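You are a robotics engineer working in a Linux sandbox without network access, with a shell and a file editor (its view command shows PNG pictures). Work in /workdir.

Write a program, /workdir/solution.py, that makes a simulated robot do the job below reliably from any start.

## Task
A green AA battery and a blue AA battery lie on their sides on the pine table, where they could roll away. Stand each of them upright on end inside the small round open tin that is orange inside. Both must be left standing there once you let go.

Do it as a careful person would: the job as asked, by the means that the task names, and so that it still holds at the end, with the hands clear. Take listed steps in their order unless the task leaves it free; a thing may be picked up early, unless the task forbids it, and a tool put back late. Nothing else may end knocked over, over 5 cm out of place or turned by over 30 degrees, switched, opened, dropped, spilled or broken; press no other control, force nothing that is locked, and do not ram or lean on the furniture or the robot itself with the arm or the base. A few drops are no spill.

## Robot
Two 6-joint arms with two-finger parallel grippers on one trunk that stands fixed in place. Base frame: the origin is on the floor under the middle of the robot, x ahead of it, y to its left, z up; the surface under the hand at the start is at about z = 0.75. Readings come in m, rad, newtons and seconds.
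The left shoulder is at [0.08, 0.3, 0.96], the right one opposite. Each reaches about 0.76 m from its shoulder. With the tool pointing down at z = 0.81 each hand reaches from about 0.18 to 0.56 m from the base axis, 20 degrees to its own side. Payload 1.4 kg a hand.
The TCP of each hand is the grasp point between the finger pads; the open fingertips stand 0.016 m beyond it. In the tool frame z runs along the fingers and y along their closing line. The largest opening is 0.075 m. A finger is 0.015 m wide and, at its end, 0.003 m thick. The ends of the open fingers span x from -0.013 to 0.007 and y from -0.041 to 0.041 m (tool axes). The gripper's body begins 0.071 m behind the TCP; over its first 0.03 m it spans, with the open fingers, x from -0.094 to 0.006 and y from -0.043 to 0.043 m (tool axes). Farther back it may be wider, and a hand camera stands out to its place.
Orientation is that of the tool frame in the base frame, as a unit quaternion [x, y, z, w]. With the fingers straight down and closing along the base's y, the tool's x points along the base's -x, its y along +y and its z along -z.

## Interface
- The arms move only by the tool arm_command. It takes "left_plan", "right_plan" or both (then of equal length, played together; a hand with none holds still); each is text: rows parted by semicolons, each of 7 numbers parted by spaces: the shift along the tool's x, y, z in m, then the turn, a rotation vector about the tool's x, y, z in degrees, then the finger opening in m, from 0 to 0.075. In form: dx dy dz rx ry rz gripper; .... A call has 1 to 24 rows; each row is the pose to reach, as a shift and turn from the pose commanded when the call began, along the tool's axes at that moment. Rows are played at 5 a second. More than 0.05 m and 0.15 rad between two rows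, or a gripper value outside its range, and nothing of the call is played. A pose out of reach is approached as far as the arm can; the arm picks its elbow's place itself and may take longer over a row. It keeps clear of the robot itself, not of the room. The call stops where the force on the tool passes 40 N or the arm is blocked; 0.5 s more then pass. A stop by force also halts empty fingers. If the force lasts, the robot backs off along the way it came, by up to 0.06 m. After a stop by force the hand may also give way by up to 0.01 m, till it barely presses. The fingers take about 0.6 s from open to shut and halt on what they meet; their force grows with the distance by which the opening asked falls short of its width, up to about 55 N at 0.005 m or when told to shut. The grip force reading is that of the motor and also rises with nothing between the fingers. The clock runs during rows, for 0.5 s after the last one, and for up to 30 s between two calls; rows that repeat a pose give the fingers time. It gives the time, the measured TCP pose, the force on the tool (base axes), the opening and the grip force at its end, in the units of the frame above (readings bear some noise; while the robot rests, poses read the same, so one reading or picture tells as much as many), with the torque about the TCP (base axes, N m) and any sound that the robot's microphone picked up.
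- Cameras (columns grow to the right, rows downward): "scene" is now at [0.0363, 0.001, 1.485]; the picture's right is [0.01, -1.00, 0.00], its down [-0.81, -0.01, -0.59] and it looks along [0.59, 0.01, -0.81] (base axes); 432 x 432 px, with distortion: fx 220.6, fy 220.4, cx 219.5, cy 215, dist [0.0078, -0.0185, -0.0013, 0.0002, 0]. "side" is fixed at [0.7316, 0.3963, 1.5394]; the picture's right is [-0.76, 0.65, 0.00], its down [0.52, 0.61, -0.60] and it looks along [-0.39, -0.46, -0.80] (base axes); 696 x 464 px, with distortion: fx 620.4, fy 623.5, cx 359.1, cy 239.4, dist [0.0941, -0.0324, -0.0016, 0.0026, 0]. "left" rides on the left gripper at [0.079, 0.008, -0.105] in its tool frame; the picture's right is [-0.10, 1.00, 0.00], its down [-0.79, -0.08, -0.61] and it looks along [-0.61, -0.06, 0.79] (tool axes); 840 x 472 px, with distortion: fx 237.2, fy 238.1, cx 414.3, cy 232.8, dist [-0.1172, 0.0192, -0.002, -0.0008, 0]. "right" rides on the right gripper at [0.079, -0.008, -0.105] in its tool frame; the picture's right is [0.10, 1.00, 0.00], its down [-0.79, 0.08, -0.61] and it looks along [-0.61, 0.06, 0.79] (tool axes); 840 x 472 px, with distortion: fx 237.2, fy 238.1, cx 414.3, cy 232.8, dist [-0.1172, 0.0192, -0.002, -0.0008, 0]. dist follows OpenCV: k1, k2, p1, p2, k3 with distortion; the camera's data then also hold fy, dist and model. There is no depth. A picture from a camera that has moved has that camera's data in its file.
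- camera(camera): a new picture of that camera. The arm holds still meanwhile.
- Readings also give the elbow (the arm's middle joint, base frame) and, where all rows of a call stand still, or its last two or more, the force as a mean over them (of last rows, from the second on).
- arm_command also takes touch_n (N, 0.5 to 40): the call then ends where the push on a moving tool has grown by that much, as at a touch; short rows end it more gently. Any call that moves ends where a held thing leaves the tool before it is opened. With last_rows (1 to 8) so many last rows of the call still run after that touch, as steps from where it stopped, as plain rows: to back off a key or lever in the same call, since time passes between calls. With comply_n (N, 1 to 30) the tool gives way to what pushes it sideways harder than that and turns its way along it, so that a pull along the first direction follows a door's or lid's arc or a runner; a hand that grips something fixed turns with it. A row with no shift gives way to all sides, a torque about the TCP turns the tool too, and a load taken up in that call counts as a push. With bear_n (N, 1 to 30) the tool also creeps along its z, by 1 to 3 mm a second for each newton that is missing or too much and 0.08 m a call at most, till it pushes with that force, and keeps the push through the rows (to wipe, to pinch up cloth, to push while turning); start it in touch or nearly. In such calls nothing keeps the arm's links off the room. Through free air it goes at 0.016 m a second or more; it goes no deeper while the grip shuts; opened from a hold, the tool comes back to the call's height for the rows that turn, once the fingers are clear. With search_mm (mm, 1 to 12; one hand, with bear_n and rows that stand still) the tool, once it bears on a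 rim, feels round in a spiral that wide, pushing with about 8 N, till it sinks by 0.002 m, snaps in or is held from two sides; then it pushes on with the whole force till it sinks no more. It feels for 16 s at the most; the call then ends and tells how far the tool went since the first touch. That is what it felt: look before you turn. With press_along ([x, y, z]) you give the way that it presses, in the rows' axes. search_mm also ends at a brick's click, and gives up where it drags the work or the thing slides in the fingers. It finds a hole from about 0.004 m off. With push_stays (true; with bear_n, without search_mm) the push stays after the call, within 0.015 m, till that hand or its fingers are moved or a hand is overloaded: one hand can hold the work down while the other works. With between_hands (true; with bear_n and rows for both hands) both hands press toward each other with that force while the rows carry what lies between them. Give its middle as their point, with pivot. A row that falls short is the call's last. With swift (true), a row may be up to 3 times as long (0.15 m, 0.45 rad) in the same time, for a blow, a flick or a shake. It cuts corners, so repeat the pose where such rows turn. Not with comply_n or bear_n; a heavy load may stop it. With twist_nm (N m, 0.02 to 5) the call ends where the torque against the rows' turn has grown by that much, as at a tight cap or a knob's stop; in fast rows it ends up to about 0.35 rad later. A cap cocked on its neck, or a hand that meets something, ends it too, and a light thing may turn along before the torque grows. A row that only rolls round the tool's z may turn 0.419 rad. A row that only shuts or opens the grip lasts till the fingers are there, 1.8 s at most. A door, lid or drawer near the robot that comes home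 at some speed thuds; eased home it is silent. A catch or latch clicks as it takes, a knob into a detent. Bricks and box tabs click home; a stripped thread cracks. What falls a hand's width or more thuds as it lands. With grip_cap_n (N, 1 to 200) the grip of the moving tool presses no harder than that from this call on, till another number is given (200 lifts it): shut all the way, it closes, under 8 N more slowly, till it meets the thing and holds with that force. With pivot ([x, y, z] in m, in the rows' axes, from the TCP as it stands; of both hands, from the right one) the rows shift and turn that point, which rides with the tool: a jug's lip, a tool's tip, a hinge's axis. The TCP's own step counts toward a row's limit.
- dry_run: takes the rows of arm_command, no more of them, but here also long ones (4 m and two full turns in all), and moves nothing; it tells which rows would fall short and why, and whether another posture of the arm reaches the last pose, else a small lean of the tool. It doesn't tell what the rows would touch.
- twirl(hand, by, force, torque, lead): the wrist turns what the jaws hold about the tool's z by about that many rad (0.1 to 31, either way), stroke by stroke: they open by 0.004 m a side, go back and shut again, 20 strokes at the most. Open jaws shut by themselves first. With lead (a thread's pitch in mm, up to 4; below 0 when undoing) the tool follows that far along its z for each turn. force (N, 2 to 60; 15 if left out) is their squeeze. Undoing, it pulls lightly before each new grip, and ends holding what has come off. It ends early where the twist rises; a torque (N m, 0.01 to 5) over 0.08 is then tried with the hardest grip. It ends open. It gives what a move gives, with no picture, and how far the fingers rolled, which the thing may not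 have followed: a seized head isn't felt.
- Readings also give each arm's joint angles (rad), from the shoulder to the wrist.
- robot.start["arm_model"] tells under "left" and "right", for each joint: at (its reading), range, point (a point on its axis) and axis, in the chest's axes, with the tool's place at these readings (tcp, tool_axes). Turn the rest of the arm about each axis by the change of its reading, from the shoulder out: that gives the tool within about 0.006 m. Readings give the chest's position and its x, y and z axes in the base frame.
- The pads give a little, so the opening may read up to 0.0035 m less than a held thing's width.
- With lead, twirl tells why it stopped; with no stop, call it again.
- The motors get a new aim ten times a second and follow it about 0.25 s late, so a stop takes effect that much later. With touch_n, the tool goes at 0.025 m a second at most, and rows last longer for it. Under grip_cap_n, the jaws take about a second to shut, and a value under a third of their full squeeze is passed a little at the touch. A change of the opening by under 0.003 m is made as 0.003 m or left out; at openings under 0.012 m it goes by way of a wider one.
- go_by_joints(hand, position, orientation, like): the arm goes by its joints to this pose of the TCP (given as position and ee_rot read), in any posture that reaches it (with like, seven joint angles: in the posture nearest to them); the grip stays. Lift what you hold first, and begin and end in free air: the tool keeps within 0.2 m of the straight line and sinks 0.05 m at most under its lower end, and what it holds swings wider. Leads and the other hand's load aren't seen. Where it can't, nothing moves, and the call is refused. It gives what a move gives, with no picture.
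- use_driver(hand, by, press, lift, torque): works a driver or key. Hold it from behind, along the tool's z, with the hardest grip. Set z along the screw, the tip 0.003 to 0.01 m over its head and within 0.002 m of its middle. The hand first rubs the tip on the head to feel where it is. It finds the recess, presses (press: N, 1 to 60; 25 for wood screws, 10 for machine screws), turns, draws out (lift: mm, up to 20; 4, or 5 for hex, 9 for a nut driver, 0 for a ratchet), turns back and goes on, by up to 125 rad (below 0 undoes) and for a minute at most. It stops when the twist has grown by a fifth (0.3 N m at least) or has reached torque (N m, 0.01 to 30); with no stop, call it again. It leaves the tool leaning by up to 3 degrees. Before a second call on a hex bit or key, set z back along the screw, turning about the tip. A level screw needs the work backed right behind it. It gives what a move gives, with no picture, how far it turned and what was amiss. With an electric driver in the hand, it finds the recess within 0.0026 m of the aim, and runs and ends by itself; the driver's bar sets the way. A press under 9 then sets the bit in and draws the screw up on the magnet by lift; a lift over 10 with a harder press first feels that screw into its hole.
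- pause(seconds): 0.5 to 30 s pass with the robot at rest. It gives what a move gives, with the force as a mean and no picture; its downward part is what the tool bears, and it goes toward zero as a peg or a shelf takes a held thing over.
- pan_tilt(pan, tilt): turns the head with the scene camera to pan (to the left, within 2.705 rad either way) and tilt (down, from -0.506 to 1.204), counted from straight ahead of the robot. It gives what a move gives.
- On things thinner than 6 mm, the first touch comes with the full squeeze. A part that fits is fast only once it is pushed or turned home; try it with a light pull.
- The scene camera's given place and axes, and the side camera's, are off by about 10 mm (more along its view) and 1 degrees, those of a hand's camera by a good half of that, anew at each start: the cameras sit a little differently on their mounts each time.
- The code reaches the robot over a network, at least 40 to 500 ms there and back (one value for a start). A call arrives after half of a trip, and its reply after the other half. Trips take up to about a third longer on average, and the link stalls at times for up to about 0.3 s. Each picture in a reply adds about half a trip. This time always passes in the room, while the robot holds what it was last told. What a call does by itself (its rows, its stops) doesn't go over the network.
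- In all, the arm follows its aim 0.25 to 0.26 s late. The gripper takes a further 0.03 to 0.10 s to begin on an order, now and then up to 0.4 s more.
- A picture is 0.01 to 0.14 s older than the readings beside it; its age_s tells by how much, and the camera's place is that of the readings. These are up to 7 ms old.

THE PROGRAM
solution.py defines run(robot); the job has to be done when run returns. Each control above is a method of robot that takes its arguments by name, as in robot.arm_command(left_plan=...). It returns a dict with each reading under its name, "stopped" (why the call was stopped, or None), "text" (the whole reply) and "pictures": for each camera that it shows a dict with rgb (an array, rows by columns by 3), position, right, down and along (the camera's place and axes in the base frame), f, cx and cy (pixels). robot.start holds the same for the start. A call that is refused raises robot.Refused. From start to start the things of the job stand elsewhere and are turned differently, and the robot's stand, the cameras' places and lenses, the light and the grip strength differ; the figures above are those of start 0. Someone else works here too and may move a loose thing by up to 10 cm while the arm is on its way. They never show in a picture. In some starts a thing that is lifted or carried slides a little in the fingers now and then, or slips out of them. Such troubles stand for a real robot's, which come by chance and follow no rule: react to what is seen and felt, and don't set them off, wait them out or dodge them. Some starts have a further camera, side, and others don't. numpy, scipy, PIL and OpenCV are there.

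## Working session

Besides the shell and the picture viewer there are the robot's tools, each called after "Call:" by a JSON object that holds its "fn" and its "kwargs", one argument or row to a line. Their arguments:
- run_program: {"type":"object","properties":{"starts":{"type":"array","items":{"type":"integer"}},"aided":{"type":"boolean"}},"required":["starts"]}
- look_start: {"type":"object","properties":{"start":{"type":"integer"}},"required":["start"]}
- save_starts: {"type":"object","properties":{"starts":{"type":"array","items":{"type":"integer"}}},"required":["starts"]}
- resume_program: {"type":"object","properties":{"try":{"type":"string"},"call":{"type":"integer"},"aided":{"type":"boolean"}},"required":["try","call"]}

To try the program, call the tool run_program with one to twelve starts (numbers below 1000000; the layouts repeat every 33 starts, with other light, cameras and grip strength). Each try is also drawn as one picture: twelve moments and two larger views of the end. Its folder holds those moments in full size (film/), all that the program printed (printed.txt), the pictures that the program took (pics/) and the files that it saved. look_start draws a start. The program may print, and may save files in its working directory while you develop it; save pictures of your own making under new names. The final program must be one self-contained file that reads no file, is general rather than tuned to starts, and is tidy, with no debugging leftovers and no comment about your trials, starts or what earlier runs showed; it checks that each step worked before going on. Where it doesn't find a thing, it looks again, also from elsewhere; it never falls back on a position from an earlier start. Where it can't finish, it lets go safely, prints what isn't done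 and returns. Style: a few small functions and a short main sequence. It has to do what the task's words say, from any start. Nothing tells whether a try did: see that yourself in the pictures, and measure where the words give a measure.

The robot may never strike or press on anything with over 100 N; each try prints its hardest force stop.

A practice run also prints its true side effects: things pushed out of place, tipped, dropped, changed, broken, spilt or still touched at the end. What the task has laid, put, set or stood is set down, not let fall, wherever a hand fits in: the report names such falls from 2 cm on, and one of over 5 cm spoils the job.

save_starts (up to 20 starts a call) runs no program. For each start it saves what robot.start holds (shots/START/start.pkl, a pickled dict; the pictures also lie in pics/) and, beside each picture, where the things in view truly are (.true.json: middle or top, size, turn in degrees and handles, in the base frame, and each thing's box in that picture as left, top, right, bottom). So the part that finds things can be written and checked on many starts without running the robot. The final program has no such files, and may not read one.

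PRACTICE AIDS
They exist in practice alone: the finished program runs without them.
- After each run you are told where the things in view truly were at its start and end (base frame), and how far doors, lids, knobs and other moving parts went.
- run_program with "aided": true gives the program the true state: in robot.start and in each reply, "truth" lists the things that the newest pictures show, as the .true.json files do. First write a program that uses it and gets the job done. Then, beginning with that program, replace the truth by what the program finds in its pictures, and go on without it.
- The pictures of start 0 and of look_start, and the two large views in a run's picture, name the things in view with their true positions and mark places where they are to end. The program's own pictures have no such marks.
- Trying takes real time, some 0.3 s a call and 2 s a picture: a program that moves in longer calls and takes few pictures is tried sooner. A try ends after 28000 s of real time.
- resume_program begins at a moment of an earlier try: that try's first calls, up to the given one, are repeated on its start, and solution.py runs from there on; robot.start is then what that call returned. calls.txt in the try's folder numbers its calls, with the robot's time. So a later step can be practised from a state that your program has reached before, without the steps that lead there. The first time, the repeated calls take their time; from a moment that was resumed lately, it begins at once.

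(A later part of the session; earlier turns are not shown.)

```bash
cd /workdir; cat > lst.py <<'E'
import json,glob,pickle
for s in range(40):
    T={}
    for c in ['scene','left','right','side']:
        try: d=json.load(open(f'shots/{s}/pics/000_{c}.true.json'))
        except: continue
        for t in d['things']: T[(t['name'],tuple(t['centre']))]=t
    st=pickle.load(open(f'shots/{s}/start.pkl','rb'))
    print('==',s,list(st['pictures']),st['left_position'],st['right_position'],st['chest position'],st['head pan, tilt'])
    for k,t in sorted(T.items()): print('   ',t['name'],t['centre'],t['size'],t['yaw'],t['tilt'],t['foot_top_z'])
E
python3 lst.py
```

```text
== 0 ['scene', 'right', 'left', 'side'] [0.3977, 0.3029, 0.8853] [0.398, -0.3025, 0.8846] [-0.0, -0.0001, 0.9601] [0.014, 0.939]
    eraser [0.754, 0.25, 0.756] [0.062, 0.022, 0.012] 0.0 0 [0.75, 0.762]
    lid [0.644, 0.03, 0.82] [0.19, 0.19, 0.018] 0.0 0 [0.811, 0.829]
    rechargeable aa battery [0.468, 0.178, 0.757] [0.05, 0.014, 0.014] 43.0 0 [0.75, 0.764]
    rechargeable aa battery [0.578, -0.149, 0.757] [0.05, 0.014, 0.014] 85.0 0 [0.75, 0.764]
    round pick tin [0.624, 0.03, 0.84] [0.074, 0.074, 0.022] 0.0 0 [0.829, 0.851]
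    tin of toffees [0.644, 0.03, 0.788] [0.182, 0.182, 0.076] 0.0 0 [0.75, 0.826]
== 1 ['scene', 'right', 'left', 'side'] [0.3968, 0.2986, 0.8854] [0.398, -0.2999, 0.8844] [-0.0001, -0.0, 0.96] [0.089, 0.998]
    eraser [0.65, 0.293, 0.756] [0.062, 0.022, 0.012] 0.0 0 [0.75, 0.762]
    lid [0.54, 0.073, 0.82] [0.19, 0.19, 0.018] 0.0 0 [0.811, 0.829]
    pick tin lid [0.7, -0.107, 0.753] [0.081, 0.079, 0.007] 0.0 0 [0.75, 0.757]
    rechargeable aa battery [0.456, 0.312, 0.757] [0.05, 0.014, 0.014] -45.0 0 [0.75, 0.764]
    rechargeable aa battery [0.515, -0.135, 0.757] [0.05, 0.014, 0.014] -97.0 0 [0.75, 0.764]
    round pick tin [0.52, 0.073, 0.84] [0.074, 0.074, 0.022] 0.0 0 [0.829, 0.851]
    tin of toffees [0.54, 0.073, 0.788] [0.182, 0.182, 0.076] 0.0 0 [0.75, 0.826]
== 2 ['scene', 'right', 'left', 'side'] [0.3967, 0.2998, 0.886] [0.3974, -0.2963, 0.8844] [0.0, -0.0, 0.96] [-0.284, 0.864]
    eraser [0.65, 0.121, 0.756] [0.062, 0.022, 0.012] 0.0 0 [0.75, 0.762]
    lid [0.54, -0.099, 0.82] [0.19, 0.19, 0.018] 0.0 0 [0.811, 0.829]
    pick tin lid [0.7, -0.279, 0.753] [0.081, 0.079, 0.007] 0.0 0 [0.75, 0.757]
    rechargeable aa battery [0.309, -0.358, 0.757] [0.05, 0.014, 0.014] -29.0 0 [0.75, 0.764]
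    rechargeable aa battery [0.359, 0.169, 0.757] [0.05, 0.014, 0.014] -112.0 0 [0.75, 0.764]
    round pick tin [0.52, -0.099, 0.84] [0.074, 0.074, 0.022] 0.0 0 [0.829, 0.851]
    tin of toffees [0.54, -0.099, 0.788] [0.182, 0.182, 0.076] 0.0 0 [0.75, 0.826]
== 3 ['scene', 'right', 'left', 'side'] [0.3943, 0.2998, 0.8904] [0.398, -0.3012, 0.8845] [-0.0001, -0.0001, 0.9601] [-0.03, 0.902]
    eraser [0.671, 0.2, 0.756] [0.062, 0.022, 0.012] 0.0 0 [0.75, 0.762]
    lid [0.561, -0.02, 0.82] [0.19, 0.19, 0.018] 0.0 0 [0.811, 0.829]
    pick tin lid [0.721, -0.2, 0.753] [0.081, 0.079, 0.007] 0.0 0 [0.75, 0.757]
    rechargeable aa battery [0.455, 0.209, 0.757] [0.05, 0.014, 0.014] 3.0 0 [0.75, 0.764]
    rechargeable aa battery [0.537, -0.246, 0.757] [0.05, 0.014, 0.014] -153.0 0 [0.75, 0.764]
    round pick tin [0.541, -0.02, 0.84] [0.074, 0.074, 0.022] 0.0 0 [0.829, 0.851]
    tin of toffees [0.561, -0.02, 0.788] [0.182, 0.182, 0.076] 0.0 0 [0.75, 0.826]
== 4 ['scene', 'right', 'left', 'side'] [0.3935, 0.2974, 0.89] [0.3973, -0.3005, 0.8834] [-0.0001, 0.0001, 0.96] [-0.586, 0.918]
    eraser [0.6, 0.007, 0.756] [0.062, 0.022, 0.012] 0.0 0 [0.75, 0.762]
    lid [0.49, -0.213, 0.82] [0.19, 0.19, 0.018] 0.0 0 [0.811, 0.829]
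    pick tin lid [0.65, -0.393, 0.753] [0.081, 0.079, 0.007] 0.0 0 [0.75, 0.757]
    rechargeable aa battery [0.274, -0.319, 0.757] [0.05, 0.014, 0.014] 91.0 0 [0.75, 0.764]
    rechargeable aa battery [0.389, -0.06, 0.757] [0.05, 0.014, 0.014] 131.0 0 [0.75, 0.764]
    round pick tin [0.47, -0.213, 0.84] [0.074, 0.074, 0.022] 0.0 0 [0.829, 0.851]
    tin of toffees [0.49, -0.213, 0.788] [0.182, 0.182, 0.076] 0.0 0 [0.75, 0.826]
== 5 ['scene', 'right', 'left', 'side'] [0.3997, 0.299, 0.8848] [0.3953, -0.303, 0.8842] [0.0002, 0.0001, 0.9599] [-0.344, 1.07]
    eraser [0.65, 0.07, 0.756] [0.062, 0.022, 0.012] 0.0 0 [0.75, 0.762]
    lid [0.54, -0.15, 0.82] [0.19, 0.19, 0.018] 0.0 0 [0.811, 0.829]
    pick tin lid [0.7, -0.33, 0.753] [0.081, 0.079, 0.007] 0.0 0 [0.75, 0.757]
    rechargeable aa battery [0.366, -0.446, 0.757] [0.05, 0.014, 0.014] 88.0 0 [0.75, 0.764]
    rechargeable aa battery [0.406, 0.129, 0.757] [0.05, 0.014, 0.014] 79.0 0 [0.75, 0.764]
    round pick tin [0.52, -0.15, 0.84] [0.074, 0.074, 0.022] 0.0 0 [0.829, 0.851]
    tin of toffees [0.54, -0.15, 0.788] [0.182, 0.182, 0.076] 0.0 0 [0.75, 0.826]
== 6 ['scene', 'right', 'left', 'side'] [0.3964, 0.3026, 0.8856] [0.3972, -0.3015, 0.8846] [0.0001, -0.0, 0.96] [-0.073, 1.166]
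    eraser [0.65, 0.065, 0.756] [0.062, 0.022, 0.012] 0.0 0 [0.75, 0.762]
    lid [0.54, -0.155, 0.82] [0.19, 0.19, 0.018] 0.0 0 [0.811, 0.829]
    pick tin lid [0.7, -0.335, 0.753] [0.081, 0.079, 0.007] 0.0 0 [0.75, 0.757]
    rechargeable aa battery [0.381, -0.001, 0.757] [0.05, 0.014, 0.014] 49.0 0 [0.75, 0.764]
    rechargeable aa battery [0.555, -0.299, 0.757] [0.05, 0.014, 0.014] -129.0 0 [0.75, 0.764]
    round pick tin [0.52, -0.155, 0.84] [0.074, 0.074, 0.022] 0.0 0 [0.829, 0.851]
    tin of toffees [0.54, -0.155, 0.788] [0.182, 0.182, 0.076] 0.0 0 [0.75, 0.826]
== 7 ['scene', 'right', 'left', 'side'] [0.2843, 0.5733, 0.8918] [0.3972, -0.2999, 0.8844] [0.0001, -0.0002, 0.9599] [0.131, 1.03]
    pick tin lid [0.75, -0.058, 0.753] [0.081, 0.079, 0.007] 0.0 0 [0.75, 0.757]
    rechargeable aa battery [0.407, -0.186, 0.757] [0.05, 0.014, 0.014] 27.0 0 [0.75, 0.764]
    rechargeable aa battery [0.547, 0.336, 0.757] [0.05, 0.014, 0.014] 88.0 0 [0.75, 0.764]
    round pick tin [0.57, 0.122, 0.84] [0.074, 0.074, 0.022] 0.0 0 [0.829, 0.851]
== 8 ['scene', 'right', 'left', 'side'] [0.2716, 0.588, 0.8875] [0.3975, -0.3006, 0.8846] [-0.0, -0.0001, 0.9601] [0.061, 1.016]
    pick tin lid [0.7, -0.054, 0.753] [0.081, 0.079, 0.007] 0.0 0 [0.75, 0.757]
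    rechargeable aa battery [0.473, -0.067, 0.757] [0.05, 0.014, 0.014] -158.0 0 [0.75, 0.764]
    rechargeable aa battery [0.574, 0.313, 0.757] [0.05, 0.014, 0.014] -156.0 0 [0.75, 0.764]
    round pick tin [0.52, 0.126, 0.84] [0.074, 0.074, 0.022] 0.0 0 [0.829, 0.851]
== 9 ['scene', 'right', 'left', 'side'] [0.3975, 0.2996, 0.8853] [0.3963, -0.3017, 0.8842] [0.0001, 0.0001, 0.9602] [0.3, 0.815]
    eraser [0.65, 0.383, 0.756] [0.062, 0.022, 0.012] 0.0 0 [0.75, 0.762]
    lid [0.54, 0.163, 0.82] [0.19, 0.19, 0.018] 0.0 0 [0.811, 0.829]
    pick tin lid [0.7, -0.017, 0.753] [0.081, 0.079, 0.007] 0.0 0 [0.75, 0.757]
    rechargeable aa battery [0.343, 0.314, 0.757] [0.05, 0.014, 0.014] -13.0 0 [0.75, 0.764]
    rechargeable aa battery [0.557, -0.026, 0.757] [0.05, 0.014, 0.014] -95.0 0 [0.75, 0.764]
    round pick tin [0.52, 0.163, 0.84] [0.074, 0.074, 0.022] 0.0 0 [0.829, 0.851]
    tin of toffees [0.54, 0.163, 0.788] [0.182, 0.182, 0.076] 0.0 0 [0.75, 0.826]
== 10 ['scene', 'right', 'left', 'side'] [0.3978, 0.2988, 0.8857] [0.3941, -0.3027, 0.8848] [0.0001, -0.0002, 0.9601] [0.302, 1.176]
    eraser [0.65, 0.281, 0.756] [0.062, 0.022, 0.012] 0.0 0 [0.75, 0.762]
    lid [0.54, 0.061, 0.82] [0.19, 0.19, 0.018] 0.0 0 [0.811, 0.829]
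    pick tin lid [0.7, -0.119, 0.753] [0.081, 0.079, 0.007] 0.0 0 [0.75, 0.757]
    rechargeable aa battery [0.308, -0.149, 0.757] [0.05, 0.014, 0.014] 36.0 0 [0.75, 0.764]
    rechargeable aa battery [0.513, 0.299, 0.757] [0.05, 0.014, 0.014] 175.0 0 [0.75, 0.764]
    round pick tin [0.52, 0.061, 0.84] [0.074, 0.074, 0.022] 0.0 0 [0.829, 0.851]
    tin of toffees [0.54, 0.061, 0.788] [0.182, 0.182, 0.076] 0.0 0 [0.75, 0.826]
== 11 ['scene', 'right', 'left', 'side'] [0.4001, 0.2977, 0.895] [0.397, -0.2994, 0.8845] [0.0001, -0.0, 0.96] [0.138, 0.979]
    eraser [0.682, 0.2, 0.756] [0.062, 0.022, 0.012] 0.0 0 [0.75, 0.762]
    lid [0.572, -0.02, 0.82] [0.19, 0.19, 0.018] 0.0 0 [0.811, 0.829]
    pick tin lid [0.732, -0.2, 0.753] [0.081, 0.079, 0.007] 0.0 0 [0.75, 0.757]
    rechargeable aa battery [0.525, -0.197, 0.757] [0.05, 0.014, 0.014] -142.0 0 [0.75, 0.764]
    rechargeable aa battery [0.591, 0.172, 0.757] [0.05, 0.014, 0.014] 113.0 0 [0.75, 0.764]
    round pick tin [0.552, -0.02, 0.84] [0.074, 0.074, 0.022] 0.0 0 [0.829, 0.851]
    tin of toffees [0.572, -0.02, 0.788] [0.182, 0.182, 0.076] 0.0 0 [0.75, 0.826]
== 12 ['scene', 'right', 'left', 'side'] [0.3974, 0.2994, 0.8854] [0.3974, -0.3004, 0.8844] [0.0001, 0.0001, 0.96] [0.127, 1.143]
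    eraser [0.398, 0.327, 0.756] [0.062, 0.022, 0.012] 45.0 0 [0.75, 0.762]
    lid [0.476, 0.094, 0.82] [0.19, 0.19, 0.018] 45.0 0 [0.811, 0.829]
    pick tin lid [0.716, 0.08, 0.753] [0.081, 0.079, 0.007] 45.0 0 [0.75, 0.757]
    rechargeable aa battery [0.342, 0.175, 0.757] [0.05, 0.014, 0.014] 157.0 0 [0.75, 0.764]
    rechargeable aa battery [0.596, -0.156, 0.757] [0.05, 0.014, 0.014] -128.0 0 [0.75, 0.764]
    round pick tin [0.462, 0.08, 0.84] [0.074, 0.074, 0.022] 45.0 0 [0.829, 0.851]
    tin of toffees [0.476, 0.094, 0.788] [0.182, 0.182, 0.076] 45.0 0 [0.75, 0.826]
== 13 ['scene', 'right', 'left', 'side'] [0.3966, 0.3021, 0.8852] [0.3979, -0.3022, 0.8845] [0.0001, -0.0, 0.9601] [0.047, 0.86]
    eraser [0.65, 0.337, 0.756] [0.062, 0.022, 0.012] 0.0 0 [0.75, 0.762]
    lid [0.54, 0.117, 0.82] [0.19, 0.19, 0.018] 0.0 0 [0.811, 0.829]
    pick tin lid [0.7, -0.063, 0.753] [0.081, 0.079, 0.007] 0.0 0 [0.75, 0.757]
    rechargeable aa battery [0.425, -0.162, 0.757] [0.05, 0.014, 0.014] 125.0 0 [0.75, 0.764]
    rechargeable aa battery [0.498, 0.388, 0.757] [0.05, 0.014, 0.014] -11.0 0 [0.75, 0.764]
    round pick tin [0.52, 0.117, 0.84] [0.074, 0.074, 0.022] 0.0 0 [0.829, 0.851]
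    tin of toffees [0.54, 0.117, 0.788] [0.182, 0.182, 0.076] 0.0 0 [0.75, 0.826]
== 14 ['scene', 'right', 'left', 'side'] [0.3983, 0.3023, 0.8848] [0.3992, -0.3007, 0.8842] [-0.0003, -0.0001, 0.9601] [-0.182, 0.887]
    eraser [0.65, 0.085, 0.756] [0.062, 0.022, 0.012] 0.0 0 [0.75, 0.762]
    lid [0.54, -0.135, 0.82] [0.19, 0.19, 0.018] 0.0 0 [0.811, 0.829]
    pick tin lid [0.7, -0.315, 0.753] [0.081, 0.079, 0.007] 0.0 0 [0.75, 0.757]
    rechargeable aa battery [0.488, -0.454, 0.757] [0.05, 0.014, 0.014] 6.0 0 [0.75, 0.764]
    rechargeable aa battery [0.526, 0.153, 0.757] [0.05, 0.014, 0.014] -49.0 0 [0.75, 0.764]
    round pick tin [0.52, -0.135, 0.84] [0.074, 0.074, 0.022] 0.0 0 [0.829, 0.851]
    tin of toffees [0.54, -0.135, 0.788] [0.182, 0.182, 0.076] 0.0 0 [0.75, 0.826]
== 15 ['scene', 'right', 'left', 'side'] [0.3976, 0.299, 0.8853] [0.3975, -0.3026, 0.8846] [-0.0001, -0.0002, 0.9599] [0.182, 1.114]
    eraser [0.65, 0.343, 0.756] [0.062, 0.022, 0.012] 0.0 0 [0.75, 0.762]
    lid [0.54, 0.123, 0.82] [0.19, 0.19, 0.018] 0.0 0 [0.811, 0.829]
    pick tin lid [0.7, -0.057, 0.753] [0.081, 0.079, 0.007] 0.0 0 [0.75, 0.757]
    rechargeable aa battery [0.323, 0.338, 0.757] [0.05, 0.014, 0.014] -18.0 0 [0.75, 0.764]
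    rechargeable aa battery [0.373, -0.032, 0.757] [0.05, 0.014, 0.014] 9.0 0 [0.75, 0.764]
    round pick tin [0.52, 0.123, 0.84] [0.074, 0.074, 0.022] 0.0 0 [0.829, 0.851]
    tin of toffees [0.54, 0.123, 0.788] [0.182, 0.182, 0.076] 0.0 0 [0.75, 0.826]
== 16 ['scene', 'right', 'left', 'side'] [0.3972, 0.299, 0.8853] [0.3975, -0.3008, 0.8845] [0.0001, -0.0, 0.96] [0.29, 1.002]
    eraser [0.65, 0.213, 0.756] [0.062, 0.022, 0.012] 0.0 0 [0.75, 0.762]
    lid [0.54, -0.007, 0.82] [0.19, 0.19, 0.018] 0.0 0 [0.811, 0.829]
    pick tin lid [0.7, -0.187, 0.753] [0.081, 0.079, 0.007] 0.0 0 [0.75, 0.757]
    rechargeable aa battery [0.401, 0.325, 0.757] [0.05, 0.014, 0.014] 13.0 0 [0.75, 0.764]
    rechargeable aa battery [0.508, -0.154, 0.757] [0.05, 0.014, 0.014] -59.0 0 [0.75, 0.764]
    round pick tin [0.52, -0.007, 0.84] [0.074, 0.074, 0.022] 0.0 0 [0.829, 0.851]
    tin of toffees [0.54, -0.007, 0.788] [0.182, 0.182, 0.076] 0.0 0 [0.75, 0.826]
== 17 ['scene', 'right', 'left', 'side'] [0.3984, 0.2971, 0.885] [0.397, -0.2999, 0.8844] [-0.0, 0.0, 0.9601] [-0.304, 0.838]
    eraser [0.7, 0.154, 0.756] [0.062, 0.022, 0.012] 0.0 0 [0.75, 0.762]
    lid [0.59, -0.066, 0.82] [0.19, 0.19, 0.018] 0.0 0 [0.811, 0.829]
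    pick tin lid [0.75, -0.246, 0.753] [0.081, 0.079, 0.007] 0.0 0 [0.75, 0.757]
    rechargeable aa battery [0.582, 0.146, 0.757] [0.05, 0.014, 0.014] -58.0 0 [0.75, 0.764]
    rechargeable aa battery [0.612, -0.283, 0.757] [0.05, 0.014, 0.014] -6.0 0 [0.75, 0.764]
    round pick tin [0.57, -0.066, 0.84] [0.074, 0.074, 0.022] 0.0 0 [0.829, 0.851]
    tin of toffees [0.59, -0.066, 0.788] [0.182, 0.182, 0.076] 0.0 0 [0.75, 0.826]
== 18 ['scene', 'right', 'left', 'side'] [0.3984, 0.3018, 0.8854] [0.398, -0.3002, 0.8844] [-0.0, -0.0, 0.9602] [0.176, 0.925]
    eraser [0.454, 0.313, 0.756] [0.062, 0.022, 0.012] 45.0 0 [0.75, 0.762]
    lid [0.532, 0.079, 0.82] [0.19, 0.19, 0.018] 45.0 0 [0.811, 0.829]
    rechargeable aa battery [0.361, 0.136, 0.757] [0.05, 0.014, 0.014] 57.0 0 [0.75, 0.764]
    rechargeable aa battery [0.614, -0.218, 0.757] [0.05, 0.014, 0.014] -31.0 0 [0.75, 0.764]
    round pick tin [0.518, 0.065, 0.84] [0.074, 0.074, 0.022] 45.0 0 [0.829, 0.851]
    tin of toffees [0.532, 0.079, 0.788] [0.182, 0.182, 0.076] 45.0 0 [0.75, 0.826]
== 19 ['scene', 'right', 'left', 'side'] [0.2213, 0.6122, 0.8945] [0.3988, -0.3002, 0.8845] [0.0002, -0.0001, 0.9601] [0.297, 1.049]
    pick tin lid [0.7, -0.004, 0.753] [0.081, 0.079, 0.007] 0.0 0 [0.75, 0.757]
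    rechargeable aa battery [0.371, 0.061, 0.757] [0.05, 0.014, 0.014] -54.0 0 [0.75, 0.764]
    rechargeable aa battery [0.574, 0.369, 0.757] [0.05, 0.014, 0.014] 35.0 0 [0.75, 0.764]
    round pick tin [0.52, 0.176, 0.84] [0.074, 0.074, 0.022] 0.0 0 [0.829, 0.851]
== 20 ['scene', 'right', 'left', 'side'] [0.3939, 0.3007, 0.8904] [0.3979, -0.3008, 0.8844] [-0.0001, 0.0001, 0.96] [-0.068, 0.89]
    eraser [0.42, 0.279, 0.756] [0.062, 0.022, 0.012] 45.0 0 [0.75, 0.762]
    lid [0.498, 0.045, 0.82] [0.19, 0.19, 0.018] 45.0 0 [0.811, 0.829]
    rechargeable aa battery [0.344, 0.068, 0.757] [0.05, 0.014, 0.014] 23.0 0 [0.75, 0.764]
    rechargeable aa battery [0.518, -0.126, 0.757] [0.05, 0.014, 0.014] -170.0 0 [0.75, 0.764]
    round pick tin [0.484, 0.031, 0.84] [0.074, 0.074, 0.022] 45.0 0 [0.829, 0.851]
    tin of toffees [0.498, 0.045, 0.788] [0.182, 0.182, 0.076] 45.0 0 [0.75, 0.826]
== 21 ['scene', 'right', 'left', 'side'] [0.3984, 0.3006, 0.885] [0.3971, -0.2999, 0.8842] [-0.0002, 0.0001, 0.9599] [0.002, 0.991]
    eraser [0.766, 0.3, 0.756] [0.062, 0.022, 0.012] 0.0 0 [0.75, 0.762]
    lid [0.656, 0.08, 0.82] [0.19, 0.19, 0.018] 0.0 0 [0.811, 0.829]
    rechargeable aa battery [0.47, 0.262, 0.757] [0.05, 0.014, 0.014] 156.0 0 [0.75, 0.764]
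    rechargeable aa battery [0.495, -0.237, 0.757] [0.05, 0.014, 0.014] -44.0 0 [0.75, 0.764]
    round pick tin [0.636, 0.08, 0.84] [0.074, 0.074, 0.022] 0.0 0 [0.829, 0.851]
    tin of toffees [0.656, 0.08, 0.788] [0.182, 0.182, 0.076] 0.0 0 [0.75, 0.826]
== 22 ['scene', 'right', 'left', 'side'] [0.3942, 0.3021, 0.8892] [0.3976, -0.2999, 0.8847] [0.0001, -0.0002, 0.9599] [-0.103, 0.939]
    eraser [0.65, 0.199, 0.756] [0.062, 0.022, 0.012] 0.0 0 [0.75, 0.762]
    lid [0.54, -0.021, 0.82] [0.19, 0.19, 0.018] 0.0 0 [0.811, 0.829]
    pick tin lid [0.7, -0.201, 0.753] [0.081, 0.079, 0.007] 0.0 0 [0.75, 0.757]
    rechargeable aa battery [0.413, -0.267, 0.757] [0.05, 0.014, 0.014] 139.0 0 [0.75, 0.764]
    rechargeable aa battery [0.568, 0.16, 0.757] [0.05, 0.014, 0.014] -22.0 0 [0.75, 0.764]
    round pick tin [0.52, -0.021, 0.84] [0.074, 0.074, 0.022] 0.0 0 [0.829, 0.851]
    tin of toffees [0.54, -0.021, 0.788] [0.182, 0.182, 0.076] 0.0 0 [0.75, 0.826]
== 23 ['scene', 'right', 'left', 'side'] [0.3993, 0.2998, 0.8856] [0.3978, -0.3024, 0.8848] [-0.0001, -0.0001, 0.9599] [-0.686, 0.953]
    eraser [0.65, 0.008, 0.756] [0.062, 0.022, 0.012] 0.0 0 [0.75, 0.762]
    lid [0.54, -0.212, 0.82] [0.19, 0.19, 0.018] 0.0 0 [0.811, 0.829]
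    pick tin lid [0.7, -0.392, 0.753] [0.081, 0.079, 0.007] 0.0 0 [0.75, 0.757]
    rechargeable aa battery [0.45, -0.09, 0.757] [0.05, 0.014, 0.014] -17.0 0 [0.75, 0.764]
    rechargeable aa battery [0.488, -0.39, 0.757] [0.05, 0.014, 0.014] -68.0 0 [0.75, 0.764]
    round pick tin [0.52, -0.212, 0.84] [0.074, 0.074, 0.022] 0.0 0 [0.829, 0.851]
    tin of toffees [0.54, -0.212, 0.788] [0.182, 0.182, 0.076] 0.0 0 [0.75, 0.826]
== 24 ['scene', 'right', 'left', 'side'] [0.3978, 0.2979, 0.8852] [0.3964, -0.2996, 0.8846] [-0.0001, 0.0, 0.96] [0.265, 1.141]
    eraser [0.395, 0.253, 0.756] [0.062, 0.022, 0.012] 45.0 0 [0.75, 0.762]
    lid [0.472, 0.02, 0.82] [0.19, 0.19, 0.018] 45.0 0 [0.811, 0.829]
    pick tin lid [0.713, 0.006, 0.753] [0.081, 0.079, 0.007] 45.0 0 [0.75, 0.757]
    rechargeable aa battery [0.32, 0.187, 0.757] [0.05, 0.014, 0.014] -16.0 0 [0.75, 0.764]
    rechargeable aa battery [0.582, -0.177, 0.757] [0.05, 0.014, 0.014] -112.0 0 [0.75, 0.764]
    round pick tin [0.458, 0.006, 0.84] [0.074, 0.074, 0.022] 45.0 0 [0.829, 0.851]
    tin of toffees [0.472, 0.02, 0.788] [0.182, 0.182, 0.076] 45.0 0 [0.75, 0.826]
== 25 ['scene', 'right', 'left', 'side'] [0.3983, 0.3013, 0.8852] [0.3939, -0.3002, 0.8843] [0.0, -0.0001, 0.9599] [-0.258, 1.087]
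    eraser [0.7, 0.065, 0.756] [0.062, 0.022, 0.012] 0.0 0 [0.75, 0.762]
    lid [0.59, -0.155, 0.82] [0.19, 0.19, 0.018] 0.0 0 [0.811, 0.829]
    pick tin lid [0.75, -0.335, 0.753] [0.081, 0.079, 0.007] 0.0 0 [0.75, 0.757]
    rechargeable aa battery [0.399, -0.441, 0.757] [0.05, 0.014, 0.014] 101.0 0 [0.75, 0.764]
    rechargeable aa battery [0.467, 0.103, 0.757] [0.05, 0.014, 0.014] -174.0 0 [0.75, 0.764]
    round pick tin [0.57, -0.155, 0.84] [0.074, 0.074, 0.022] 0.0 0 [0.829, 0.851]
    tin of toffees [0.59, -0.155, 0.788] [0.182, 0.182, 0.076] 0.0 0 [0.75, 0.826]
== 26 ['scene', 'right', 'left', 'side'] [0.3996, 0.3023, 0.8875] [0.3969, -0.3018, 0.886] [-0.0, -0.0, 0.9601] [-0.195, 0.995]
    eraser [0.7, 0.175, 0.756] [0.062, 0.022, 0.012] 0.0 0 [0.75, 0.762]
    lid [0.59, -0.045, 0.82] [0.19, 0.19, 0.018] 0.0 0 [0.811, 0.829]
    pick tin lid [0.75, -0.225, 0.753] [0.081, 0.079, 0.007] 0.0 0 [0.75, 0.757]
    rechargeable aa battery [0.339, 0.149, 0.757] [0.05, 0.014, 0.014] 8.0 0 [0.75, 0.764]
    rechargeable aa battery [0.621, -0.188, 0.757] [0.05, 0.014, 0.014] 25.0 0 [0.75, 0.764]
    round pick tin [0.57, -0.045, 0.84] [0.074, 0.074, 0.022] 0.0 0 [0.829, 0.851]
    tin of toffees [0.59, -0.045, 0.788] [0.182, 0.182, 0.076] 0.0 0 [0.75, 0.826]
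== 27 ['scene', 'right', 'left', 'side'] [0.397, 0.2975, 0.8851] [0.3974, -0.2999, 0.8845] [-0.0001, 0.0, 0.96] [0.01, 0.935]
    eraser [0.698, 0.15, 0.756] [0.062, 0.022, 0.012] 0.0 0 [0.75, 0.762]
    lid [0.588, -0.07, 0.82] [0.19, 0.19, 0.018] 0.0 0 [0.811, 0.829]
    pick tin lid [0.748, -0.25, 0.753] [0.081, 0.079, 0.007] 0.0 0 [0.75, 0.757]
    rechargeable aa battery [0.47, -0.194, 0.757] [0.05, 0.014, 0.014] 86.0 0 [0.75, 0.764]
    rechargeable aa battery [0.528, 0.202, 0.757] [0.05, 0.014, 0.014] 87.0 0 [0.75, 0.764]
    round pick tin [0.568, -0.07, 0.84] [0.074, 0.074, 0.022] 0.0 0 [0.829, 0.851]
    tin of toffees [0.588, -0.07, 0.788] [0.182, 0.182, 0.076] 0.0 0 [0.75, 0.826]
== 28 ['scene', 'right', 'left', 'side'] [0.3969, 0.2994, 0.8853] [0.3972, -0.3002, 0.8847] [-0.0, -0.0, 0.96] [0.009, 1.157]
    eraser [0.65, 0.344, 0.756] [0.062, 0.022, 0.012] 0.0 0 [0.75, 0.762]
    lid [0.54, 0.124, 0.82] [0.19, 0.19, 0.018] 0.0 0 [0.811, 0.829]
    pick tin lid [0.7, -0.056, 0.753] [0.081, 0.079, 0.007] 0.0 0 [0.75, 0.757]
    rechargeable aa battery [0.293, 0.261, 0.757] [0.05, 0.014, 0.014] -58.0 0 [0.75, 0.764]
    rechargeable aa battery [0.386, -0.19, 0.757] [0.05, 0.014, 0.014] -51.0 0 [0.75, 0.764]
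    round pick tin [0.52, 0.124, 0.84] [0.074, 0.074, 0.022] 0.0 0 [0.829, 0.851]
    tin of toffees [0.54, 0.124, 0.788] [0.182, 0.182, 0.076] 0.0 0 [0.75, 0.826]
== 29 ['scene', 'right', 'left', 'side'] [0.3975, 0.3032, 0.885] [0.3981, -0.2995, 0.8846] [0.0, 0.0, 0.9601] [-0.024, 0.997]
    eraser [0.65, 0.12, 0.756] [0.062, 0.022, 0.012] 0.0 0 [0.75, 0.762]
    lid [0.54, -0.1, 0.82] [0.19, 0.19, 0.018] 0.0 0 [0.811, 0.829]
    pick tin lid [0.7, -0.28, 0.753] [0.081, 0.079, 0.007] 0.0 0 [0.75, 0.757]
    rechargeable aa battery [0.284, 0.082, 0.757] [0.05, 0.014, 0.014] -168.0 0 [0.75, 0.764]
    rechargeable aa battery [0.304, -0.264, 0.757] [0.05, 0.014, 0.014] 127.0 0 [0.75, 0.764]
    round pick tin [0.52, -0.1, 0.84] [0.074, 0.074, 0.022] 0.0 0 [0.829, 0.851]
    tin of toffees [0.54, -0.1, 0.788] [0.182, 0.182, 0.076] 0.0 0 [0.75, 0.826]
== 30 ['scene', 'right', 'left', 'side'] [0.3968, 0.2995, 0.8856] [0.3981, -0.3029, 0.8846] [0.0001, -0.0, 0.9599] [0.183, 1.15]
    eraser [0.65, 0.203, 0.756] [0.062, 0.022, 0.012] 0.0 0 [0.75, 0.762]
    lid [0.54, -0.017, 0.82] [0.19, 0.19, 0.018] 0.0 0 [0.811, 0.829]
    pick tin lid [0.7, -0.197, 0.753] [0.081, 0.079, 0.007] 0.0 0 [0.75, 0.757]
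    rechargeable aa battery [0.392, -0.243, 0.757] [0.05, 0.014, 0.014] 176.0 0 [0.75, 0.764]
    rechargeable aa battery [0.395, 0.284, 0.757] [0.05, 0.014, 0.014] 97.0 0 [0.75, 0.764]
    round pick tin [0.52, -0.017, 0.84] [0.074, 0.074, 0.022] 0.0 0 [0.829, 0.851]
    tin of toffees [0.54, -0.017, 0.788] [0.182, 0.182, 0.076] 0.0 0 [0.75, 0.826]
== 31 ['scene', 'right', 'left', 'side'] [0.3967, 0.2988, 0.8861] [0.3986, -0.3029, 0.8844] [0.0002, 0.0001, 0.96] [0.035, 0.894]
    eraser [0.658, 0.25, 0.756] [0.062, 0.022, 0.012] 0.0 0 [0.75, 0.762]
    lid [0.548, 0.03, 0.82] [0.19, 0.19, 0.018] 0.0 0 [0.811, 0.829]
    pick tin lid [0.708, -0.15, 0.753] [0.081, 0.079, 0.007] 0.0 0 [0.75, 0.757]
    rechargeable aa battery [0.447, -0.306, 0.757] [0.05, 0.014, 0.014] -95.0 0 [0.75, 0.764]
    rechargeable aa battery [0.471, 0.284, 0.757] [0.05, 0.014, 0.014] 21.0 0 [0.75, 0.764]
    round pick tin [0.528, 0.03, 0.84] [0.074, 0.074, 0.022] 0.0 0 [0.829, 0.851]
    tin of toffees [0.548, 0.03, 0.788] [0.182, 0.182, 0.076] 0.0 0 [0.75, 0.826]
== 32 ['scene', 'right', 'left', 'side'] [0.396, 0.2978, 0.8857] [0.3984, -0.3011, 0.885] [-0.0001, 0.0002, 0.9598] [-0.508, 0.777]
    eraser [0.65, -0.012, 0.756] [0.062, 0.022, 0.012] 0.0 0 [0.75, 0.762]
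    lid [0.54, -0.232, 0.82] [0.19, 0.19, 0.018] 0.0 0 [0.811, 0.829]
    pick tin lid [0.7, -0.412, 0.753] [0.081, 0.079, 0.007] 0.0 0 [0.75, 0.757]
    rechargeable aa battery [0.465, -0.391, 0.757] [0.05, 0.014, 0.014] 77.0 0 [0.75, 0.764]
    rechargeable aa battery [0.472, -0.038, 0.757] [0.05, 0.014, 0.014] 4.0 0 [0.75, 0.764]
    round pick tin [0.52, -0.232, 0.84] [0.074, 0.074, 0.022] 0.0 0 [0.829, 0.851]
    tin of toffees [0.54, -0.232, 0.788] [0.182, 0.182, 0.076] 0.0 0 [0.75, 0.826]
== 33 ['scene', 'right', 'left', 'side'] [0.3977, 0.2993, 0.8853] [0.3979, -0.3001, 0.8843] [0.0, -0.0003, 0.9599] [-0.066, 0.869]
    eraser [0.754, 0.25, 0.756] [0.062, 0.022, 0.012] 0.0 0 [0.75, 0.762]
    lid [0.644, 0.03, 0.82] [0.19, 0.19, 0.018] 0.0 0 [0.811, 0.829]
    rechargeable aa battery [0.468, 0.178, 0.757] [0.05, 0.014, 0.014] 43.0 0 [0.75, 0.764]
    rechargeable aa battery [0.578, -0.149, 0.757] [0.05, 0.014, 0.014] 85.0 0 [0.75, 0.764]
    round pick tin [0.624, 0.03, 0.84] [0.074, 0.074, 0.022] 0.0 0 [0.829, 0.851]
    tin of toffees [0.644, 0.03, 0.788] [0.182, 0.182, 0.076] 0.0 0 [0.75, 0.826]
== 34 ['scene', 'right', 'left', 'side'] [0.397, 0.3026, 0.8858] [0.3987, -0.3008, 0.8849] [0.0001, -0.0001, 0.96] [0.175, 1.066]
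    eraser [0.65, 0.293, 0.756] [0.062, 0.022, 0.012] 0.0 0 [0.75, 0.762]
    lid [0.54, 0.073, 0.82] [0.19, 0.19, 0.018] 0.0 0 [0.811, 0.829]
    pick tin lid [0.7, -0.107, 0.753] [0.081, 0.079, 0.007] 0.0 0 [0.75, 0.757]
    rechargeable aa battery [0.456, 0.312, 0.757] [0.05, 0.014, 0.014] -45.0 0 [0.75, 0.764]
    rechargeable aa battery [0.515, -0.135, 0.757] [0.05, 0.014, 0.014] -97.0 0 [0.75, 0.764]
    round pick tin [0.52, 0.073, 0.84] [0.074, 0.074, 0.022] 0.0 0 [0.829, 0.851]
    tin of toffees [0.54, 0.073, 0.788] [0.182, 0.182, 0.076] 0.0 0 [0.75, 0.826]
== 35 ['scene', 'right', 'left', 'side'] [0.3968, 0.303, 0.8858] [0.3975, -0.2963, 0.8848] [-0.0, 0.0001, 0.96] [-0.332, 1.114]
    eraser [0.65, 0.121, 0.756] [0.062, 0.022, 0.012] 0.0 0 [0.75, 0.762]
    lid [0.54, -0.099, 0.82] [0.19, 0.19, 0.018] 0.0 0 [0.811, 0.829]
    pick tin lid [0.7, -0.279, 0.753] [0.081, 0.079, 0.007] 0.0 0 [0.75, 0.757]
    rechargeable aa battery [0.309, -0.358, 0.757] [0.05, 0.014, 0.014] -29.0 0 [0.75, 0.764]
    rechargeable aa battery [0.359, 0.169, 0.757] [0.05, 0.014, 0.014] -112.0 0 [0.75, 0.764]
    round pick tin [0.52, -0.099, 0.84] [0.074, 0.074, 0.022] 0.0 0 [0.829, 0.851]
    tin of toffees [0.54, -0.099, 0.788] [0.182, 0.182, 0.076] 0.0 0 [0.75, 0.826]
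== 36 ['scene', 'right', 'left', 'side'] [0.3943, 0.3002, 0.8905] [0.3979, -0.301, 0.8846] [0.0, 0.0001, 0.9599] [-0.026, 0.984]
    eraser [0.671, 0.2, 0.756] [0.062, 0.022, 0.012] 0.0 0 [0.75, 0.762]
    lid [0.561, -0.02, 0.82] [0.19, 0.19, 0.018] 0.0 0 [0.811, 0.829]
    pick tin lid [0.721, -0.2, 0.753] [0.081, 0.079, 0.007] 0.0 0 [0.75, 0.757]
    rechargeable aa battery [0.455, 0.209, 0.757] [0.05, 0.014, 0.014] 3.0 0 [0.75, 0.764]
    rechargeable aa battery [0.537, -0.246, 0.757] [0.05, 0.014, 0.014] -153.0 0 [0.75, 0.764]
    round pick tin [0.541, -0.02, 0.84] [0.074, 0.074, 0.022] 0.0 0 [0.829, 0.851]
    tin of toffees [0.561, -0.02, 0.788] [0.182, 0.182, 0.076] 0.0 0 [0.75, 0.826]
== 37 ['scene', 'right', 'left', 'side'] [0.3936, 0.3008, 0.8901] [0.3972, -0.3004, 0.8835] [-0.0, -0.0001, 0.9602] [-0.368, 0.916]
    eraser [0.6, 0.007, 0.756] [0.062, 0.022, 0.012] 0.0 0 [0.75, 0.762]
    lid [0.49, -0.213, 0.82] [0.19, 0.19, 0.018] 0.0 0 [0.811, 0.829]
    pick tin lid [0.65, -0.393, 0.753] [0.081, 0.079, 0.007] 0.0 0 [0.75, 0.757]
    rechargeable aa battery [0.274, -0.319, 0.757] [0.05, 0.014, 0.014] 91.0 0 [0.75, 0.764]
    rechargeable aa battery [0.389, -0.06, 0.757] [0.05, 0.014, 0.014] 131.0 0 [0.75, 0.764]
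    round pick tin [0.47, -0.213, 0.84] [0.074, 0.074, 0.022] 0.0 0 [0.829, 0.851]
    tin of toffees [0.49, -0.213, 0.788] [0.182, 0.182, 0.076] 0.0 0 [0.75, 0.826]
== 38 ['scene', 'right', 'left', 'side'] [0.3995, 0.2974, 0.885] [0.3959, -0.3027, 0.8847] [0.0001, -0.0, 0.96] [-0.34, 0.897]
    eraser [0.65, 0.07, 0.756] [0.062, 0.022, 0.012] 0.0 0 [0.75, 0.762]
    lid [0.54, -0.15, 0.82] [0.19, 0.19, 0.018] 0.0 0 [0.811, 0.829]
    pick tin lid [0.7, -0.33, 0.753] [0.081, 0.079, 0.007] 0.0 0 [0.75, 0.757]
    rechargeable aa battery [0.366, -0.446, 0.757] [0.05, 0.014, 0.014] 88.0 0 [0.75, 0.764]
    rechargeable aa battery [0.406, 0.129, 0.757] [0.05, 0.014, 0.014] 79.0 0 [0.75, 0.764]
    round pick tin [0.52, -0.15, 0.84] [0.074, 0.074, 0.022] 0.0 0 [0.829, 0.851]
    tin of toffees [0.54, -0.15, 0.788] [0.182, 0.182, 0.076] 0.0 0 [0.75, 0.826]
== 39 ['scene', 'right', 'left', 'side'] [0.3964, 0.2998, 0.886] [0.3973, -0.3014, 0.8845] [-0.0001, 0.0, 0.96] [-0.531, 0.927]
    eraser [0.65, 0.065, 0.756] [0.062, 0.022, 0.012] 0.0 0 [0.75, 0.762]
    lid [0.54, -0.155, 0.82] [0.19, 0.19, 0.018] 0.0 0 [0.811, 0.829]
    pick tin lid [0.7, -0.335, 0.753] [0.081, 0.079, 0.007] 0.0 0 [0.75, 0.757]
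    rechargeable aa battery [0.381, -0.001, 0.757] [0.05, 0.014, 0.014] 49.0 0 [0.75, 0.764]
    rechargeable aa battery [0.555, -0.299, 0.757] [0.05, 0.014, 0.014] -129.0 0 [0.75, 0.764]
    round pick tin [0.52, -0.155, 0.84] [0.074, 0.074, 0.022] 0.0 0 [0.829, 0.851]
    tin of toffees [0.54, -0.155, 0.788] [0.182, 0.182, 0.076] 0.0 0 [0.75, 0.826]
```

```bash
cd /workdir; mkdir -p v; cat > mont.py <<'E'
import cv2,numpy as np,pickle
for part in range(3):
    ims=[]
    for s in range(part*12,part*12+12):
        st=pickle.load(open(f'shots/{s}/start.pkl','rb'))
        im=st['pictures']['scene']['rgb'][120:300,90:350,::-1]
        im=cv2.resize(im,None,fx=2,fy=2,interpolation=cv2.INTER_CUBIC)
        cv2.putText(im,str(s),(5,20),0,.7,(255,255,255),2)
        ims.append(im)
    cv2.imwrite(f'v/m{part}.png',np.vstack([np.hstack(ims[i*3:i*3+3]) for i in range(4)]))
E
python3 mont.py
```

```text
(no output)
```

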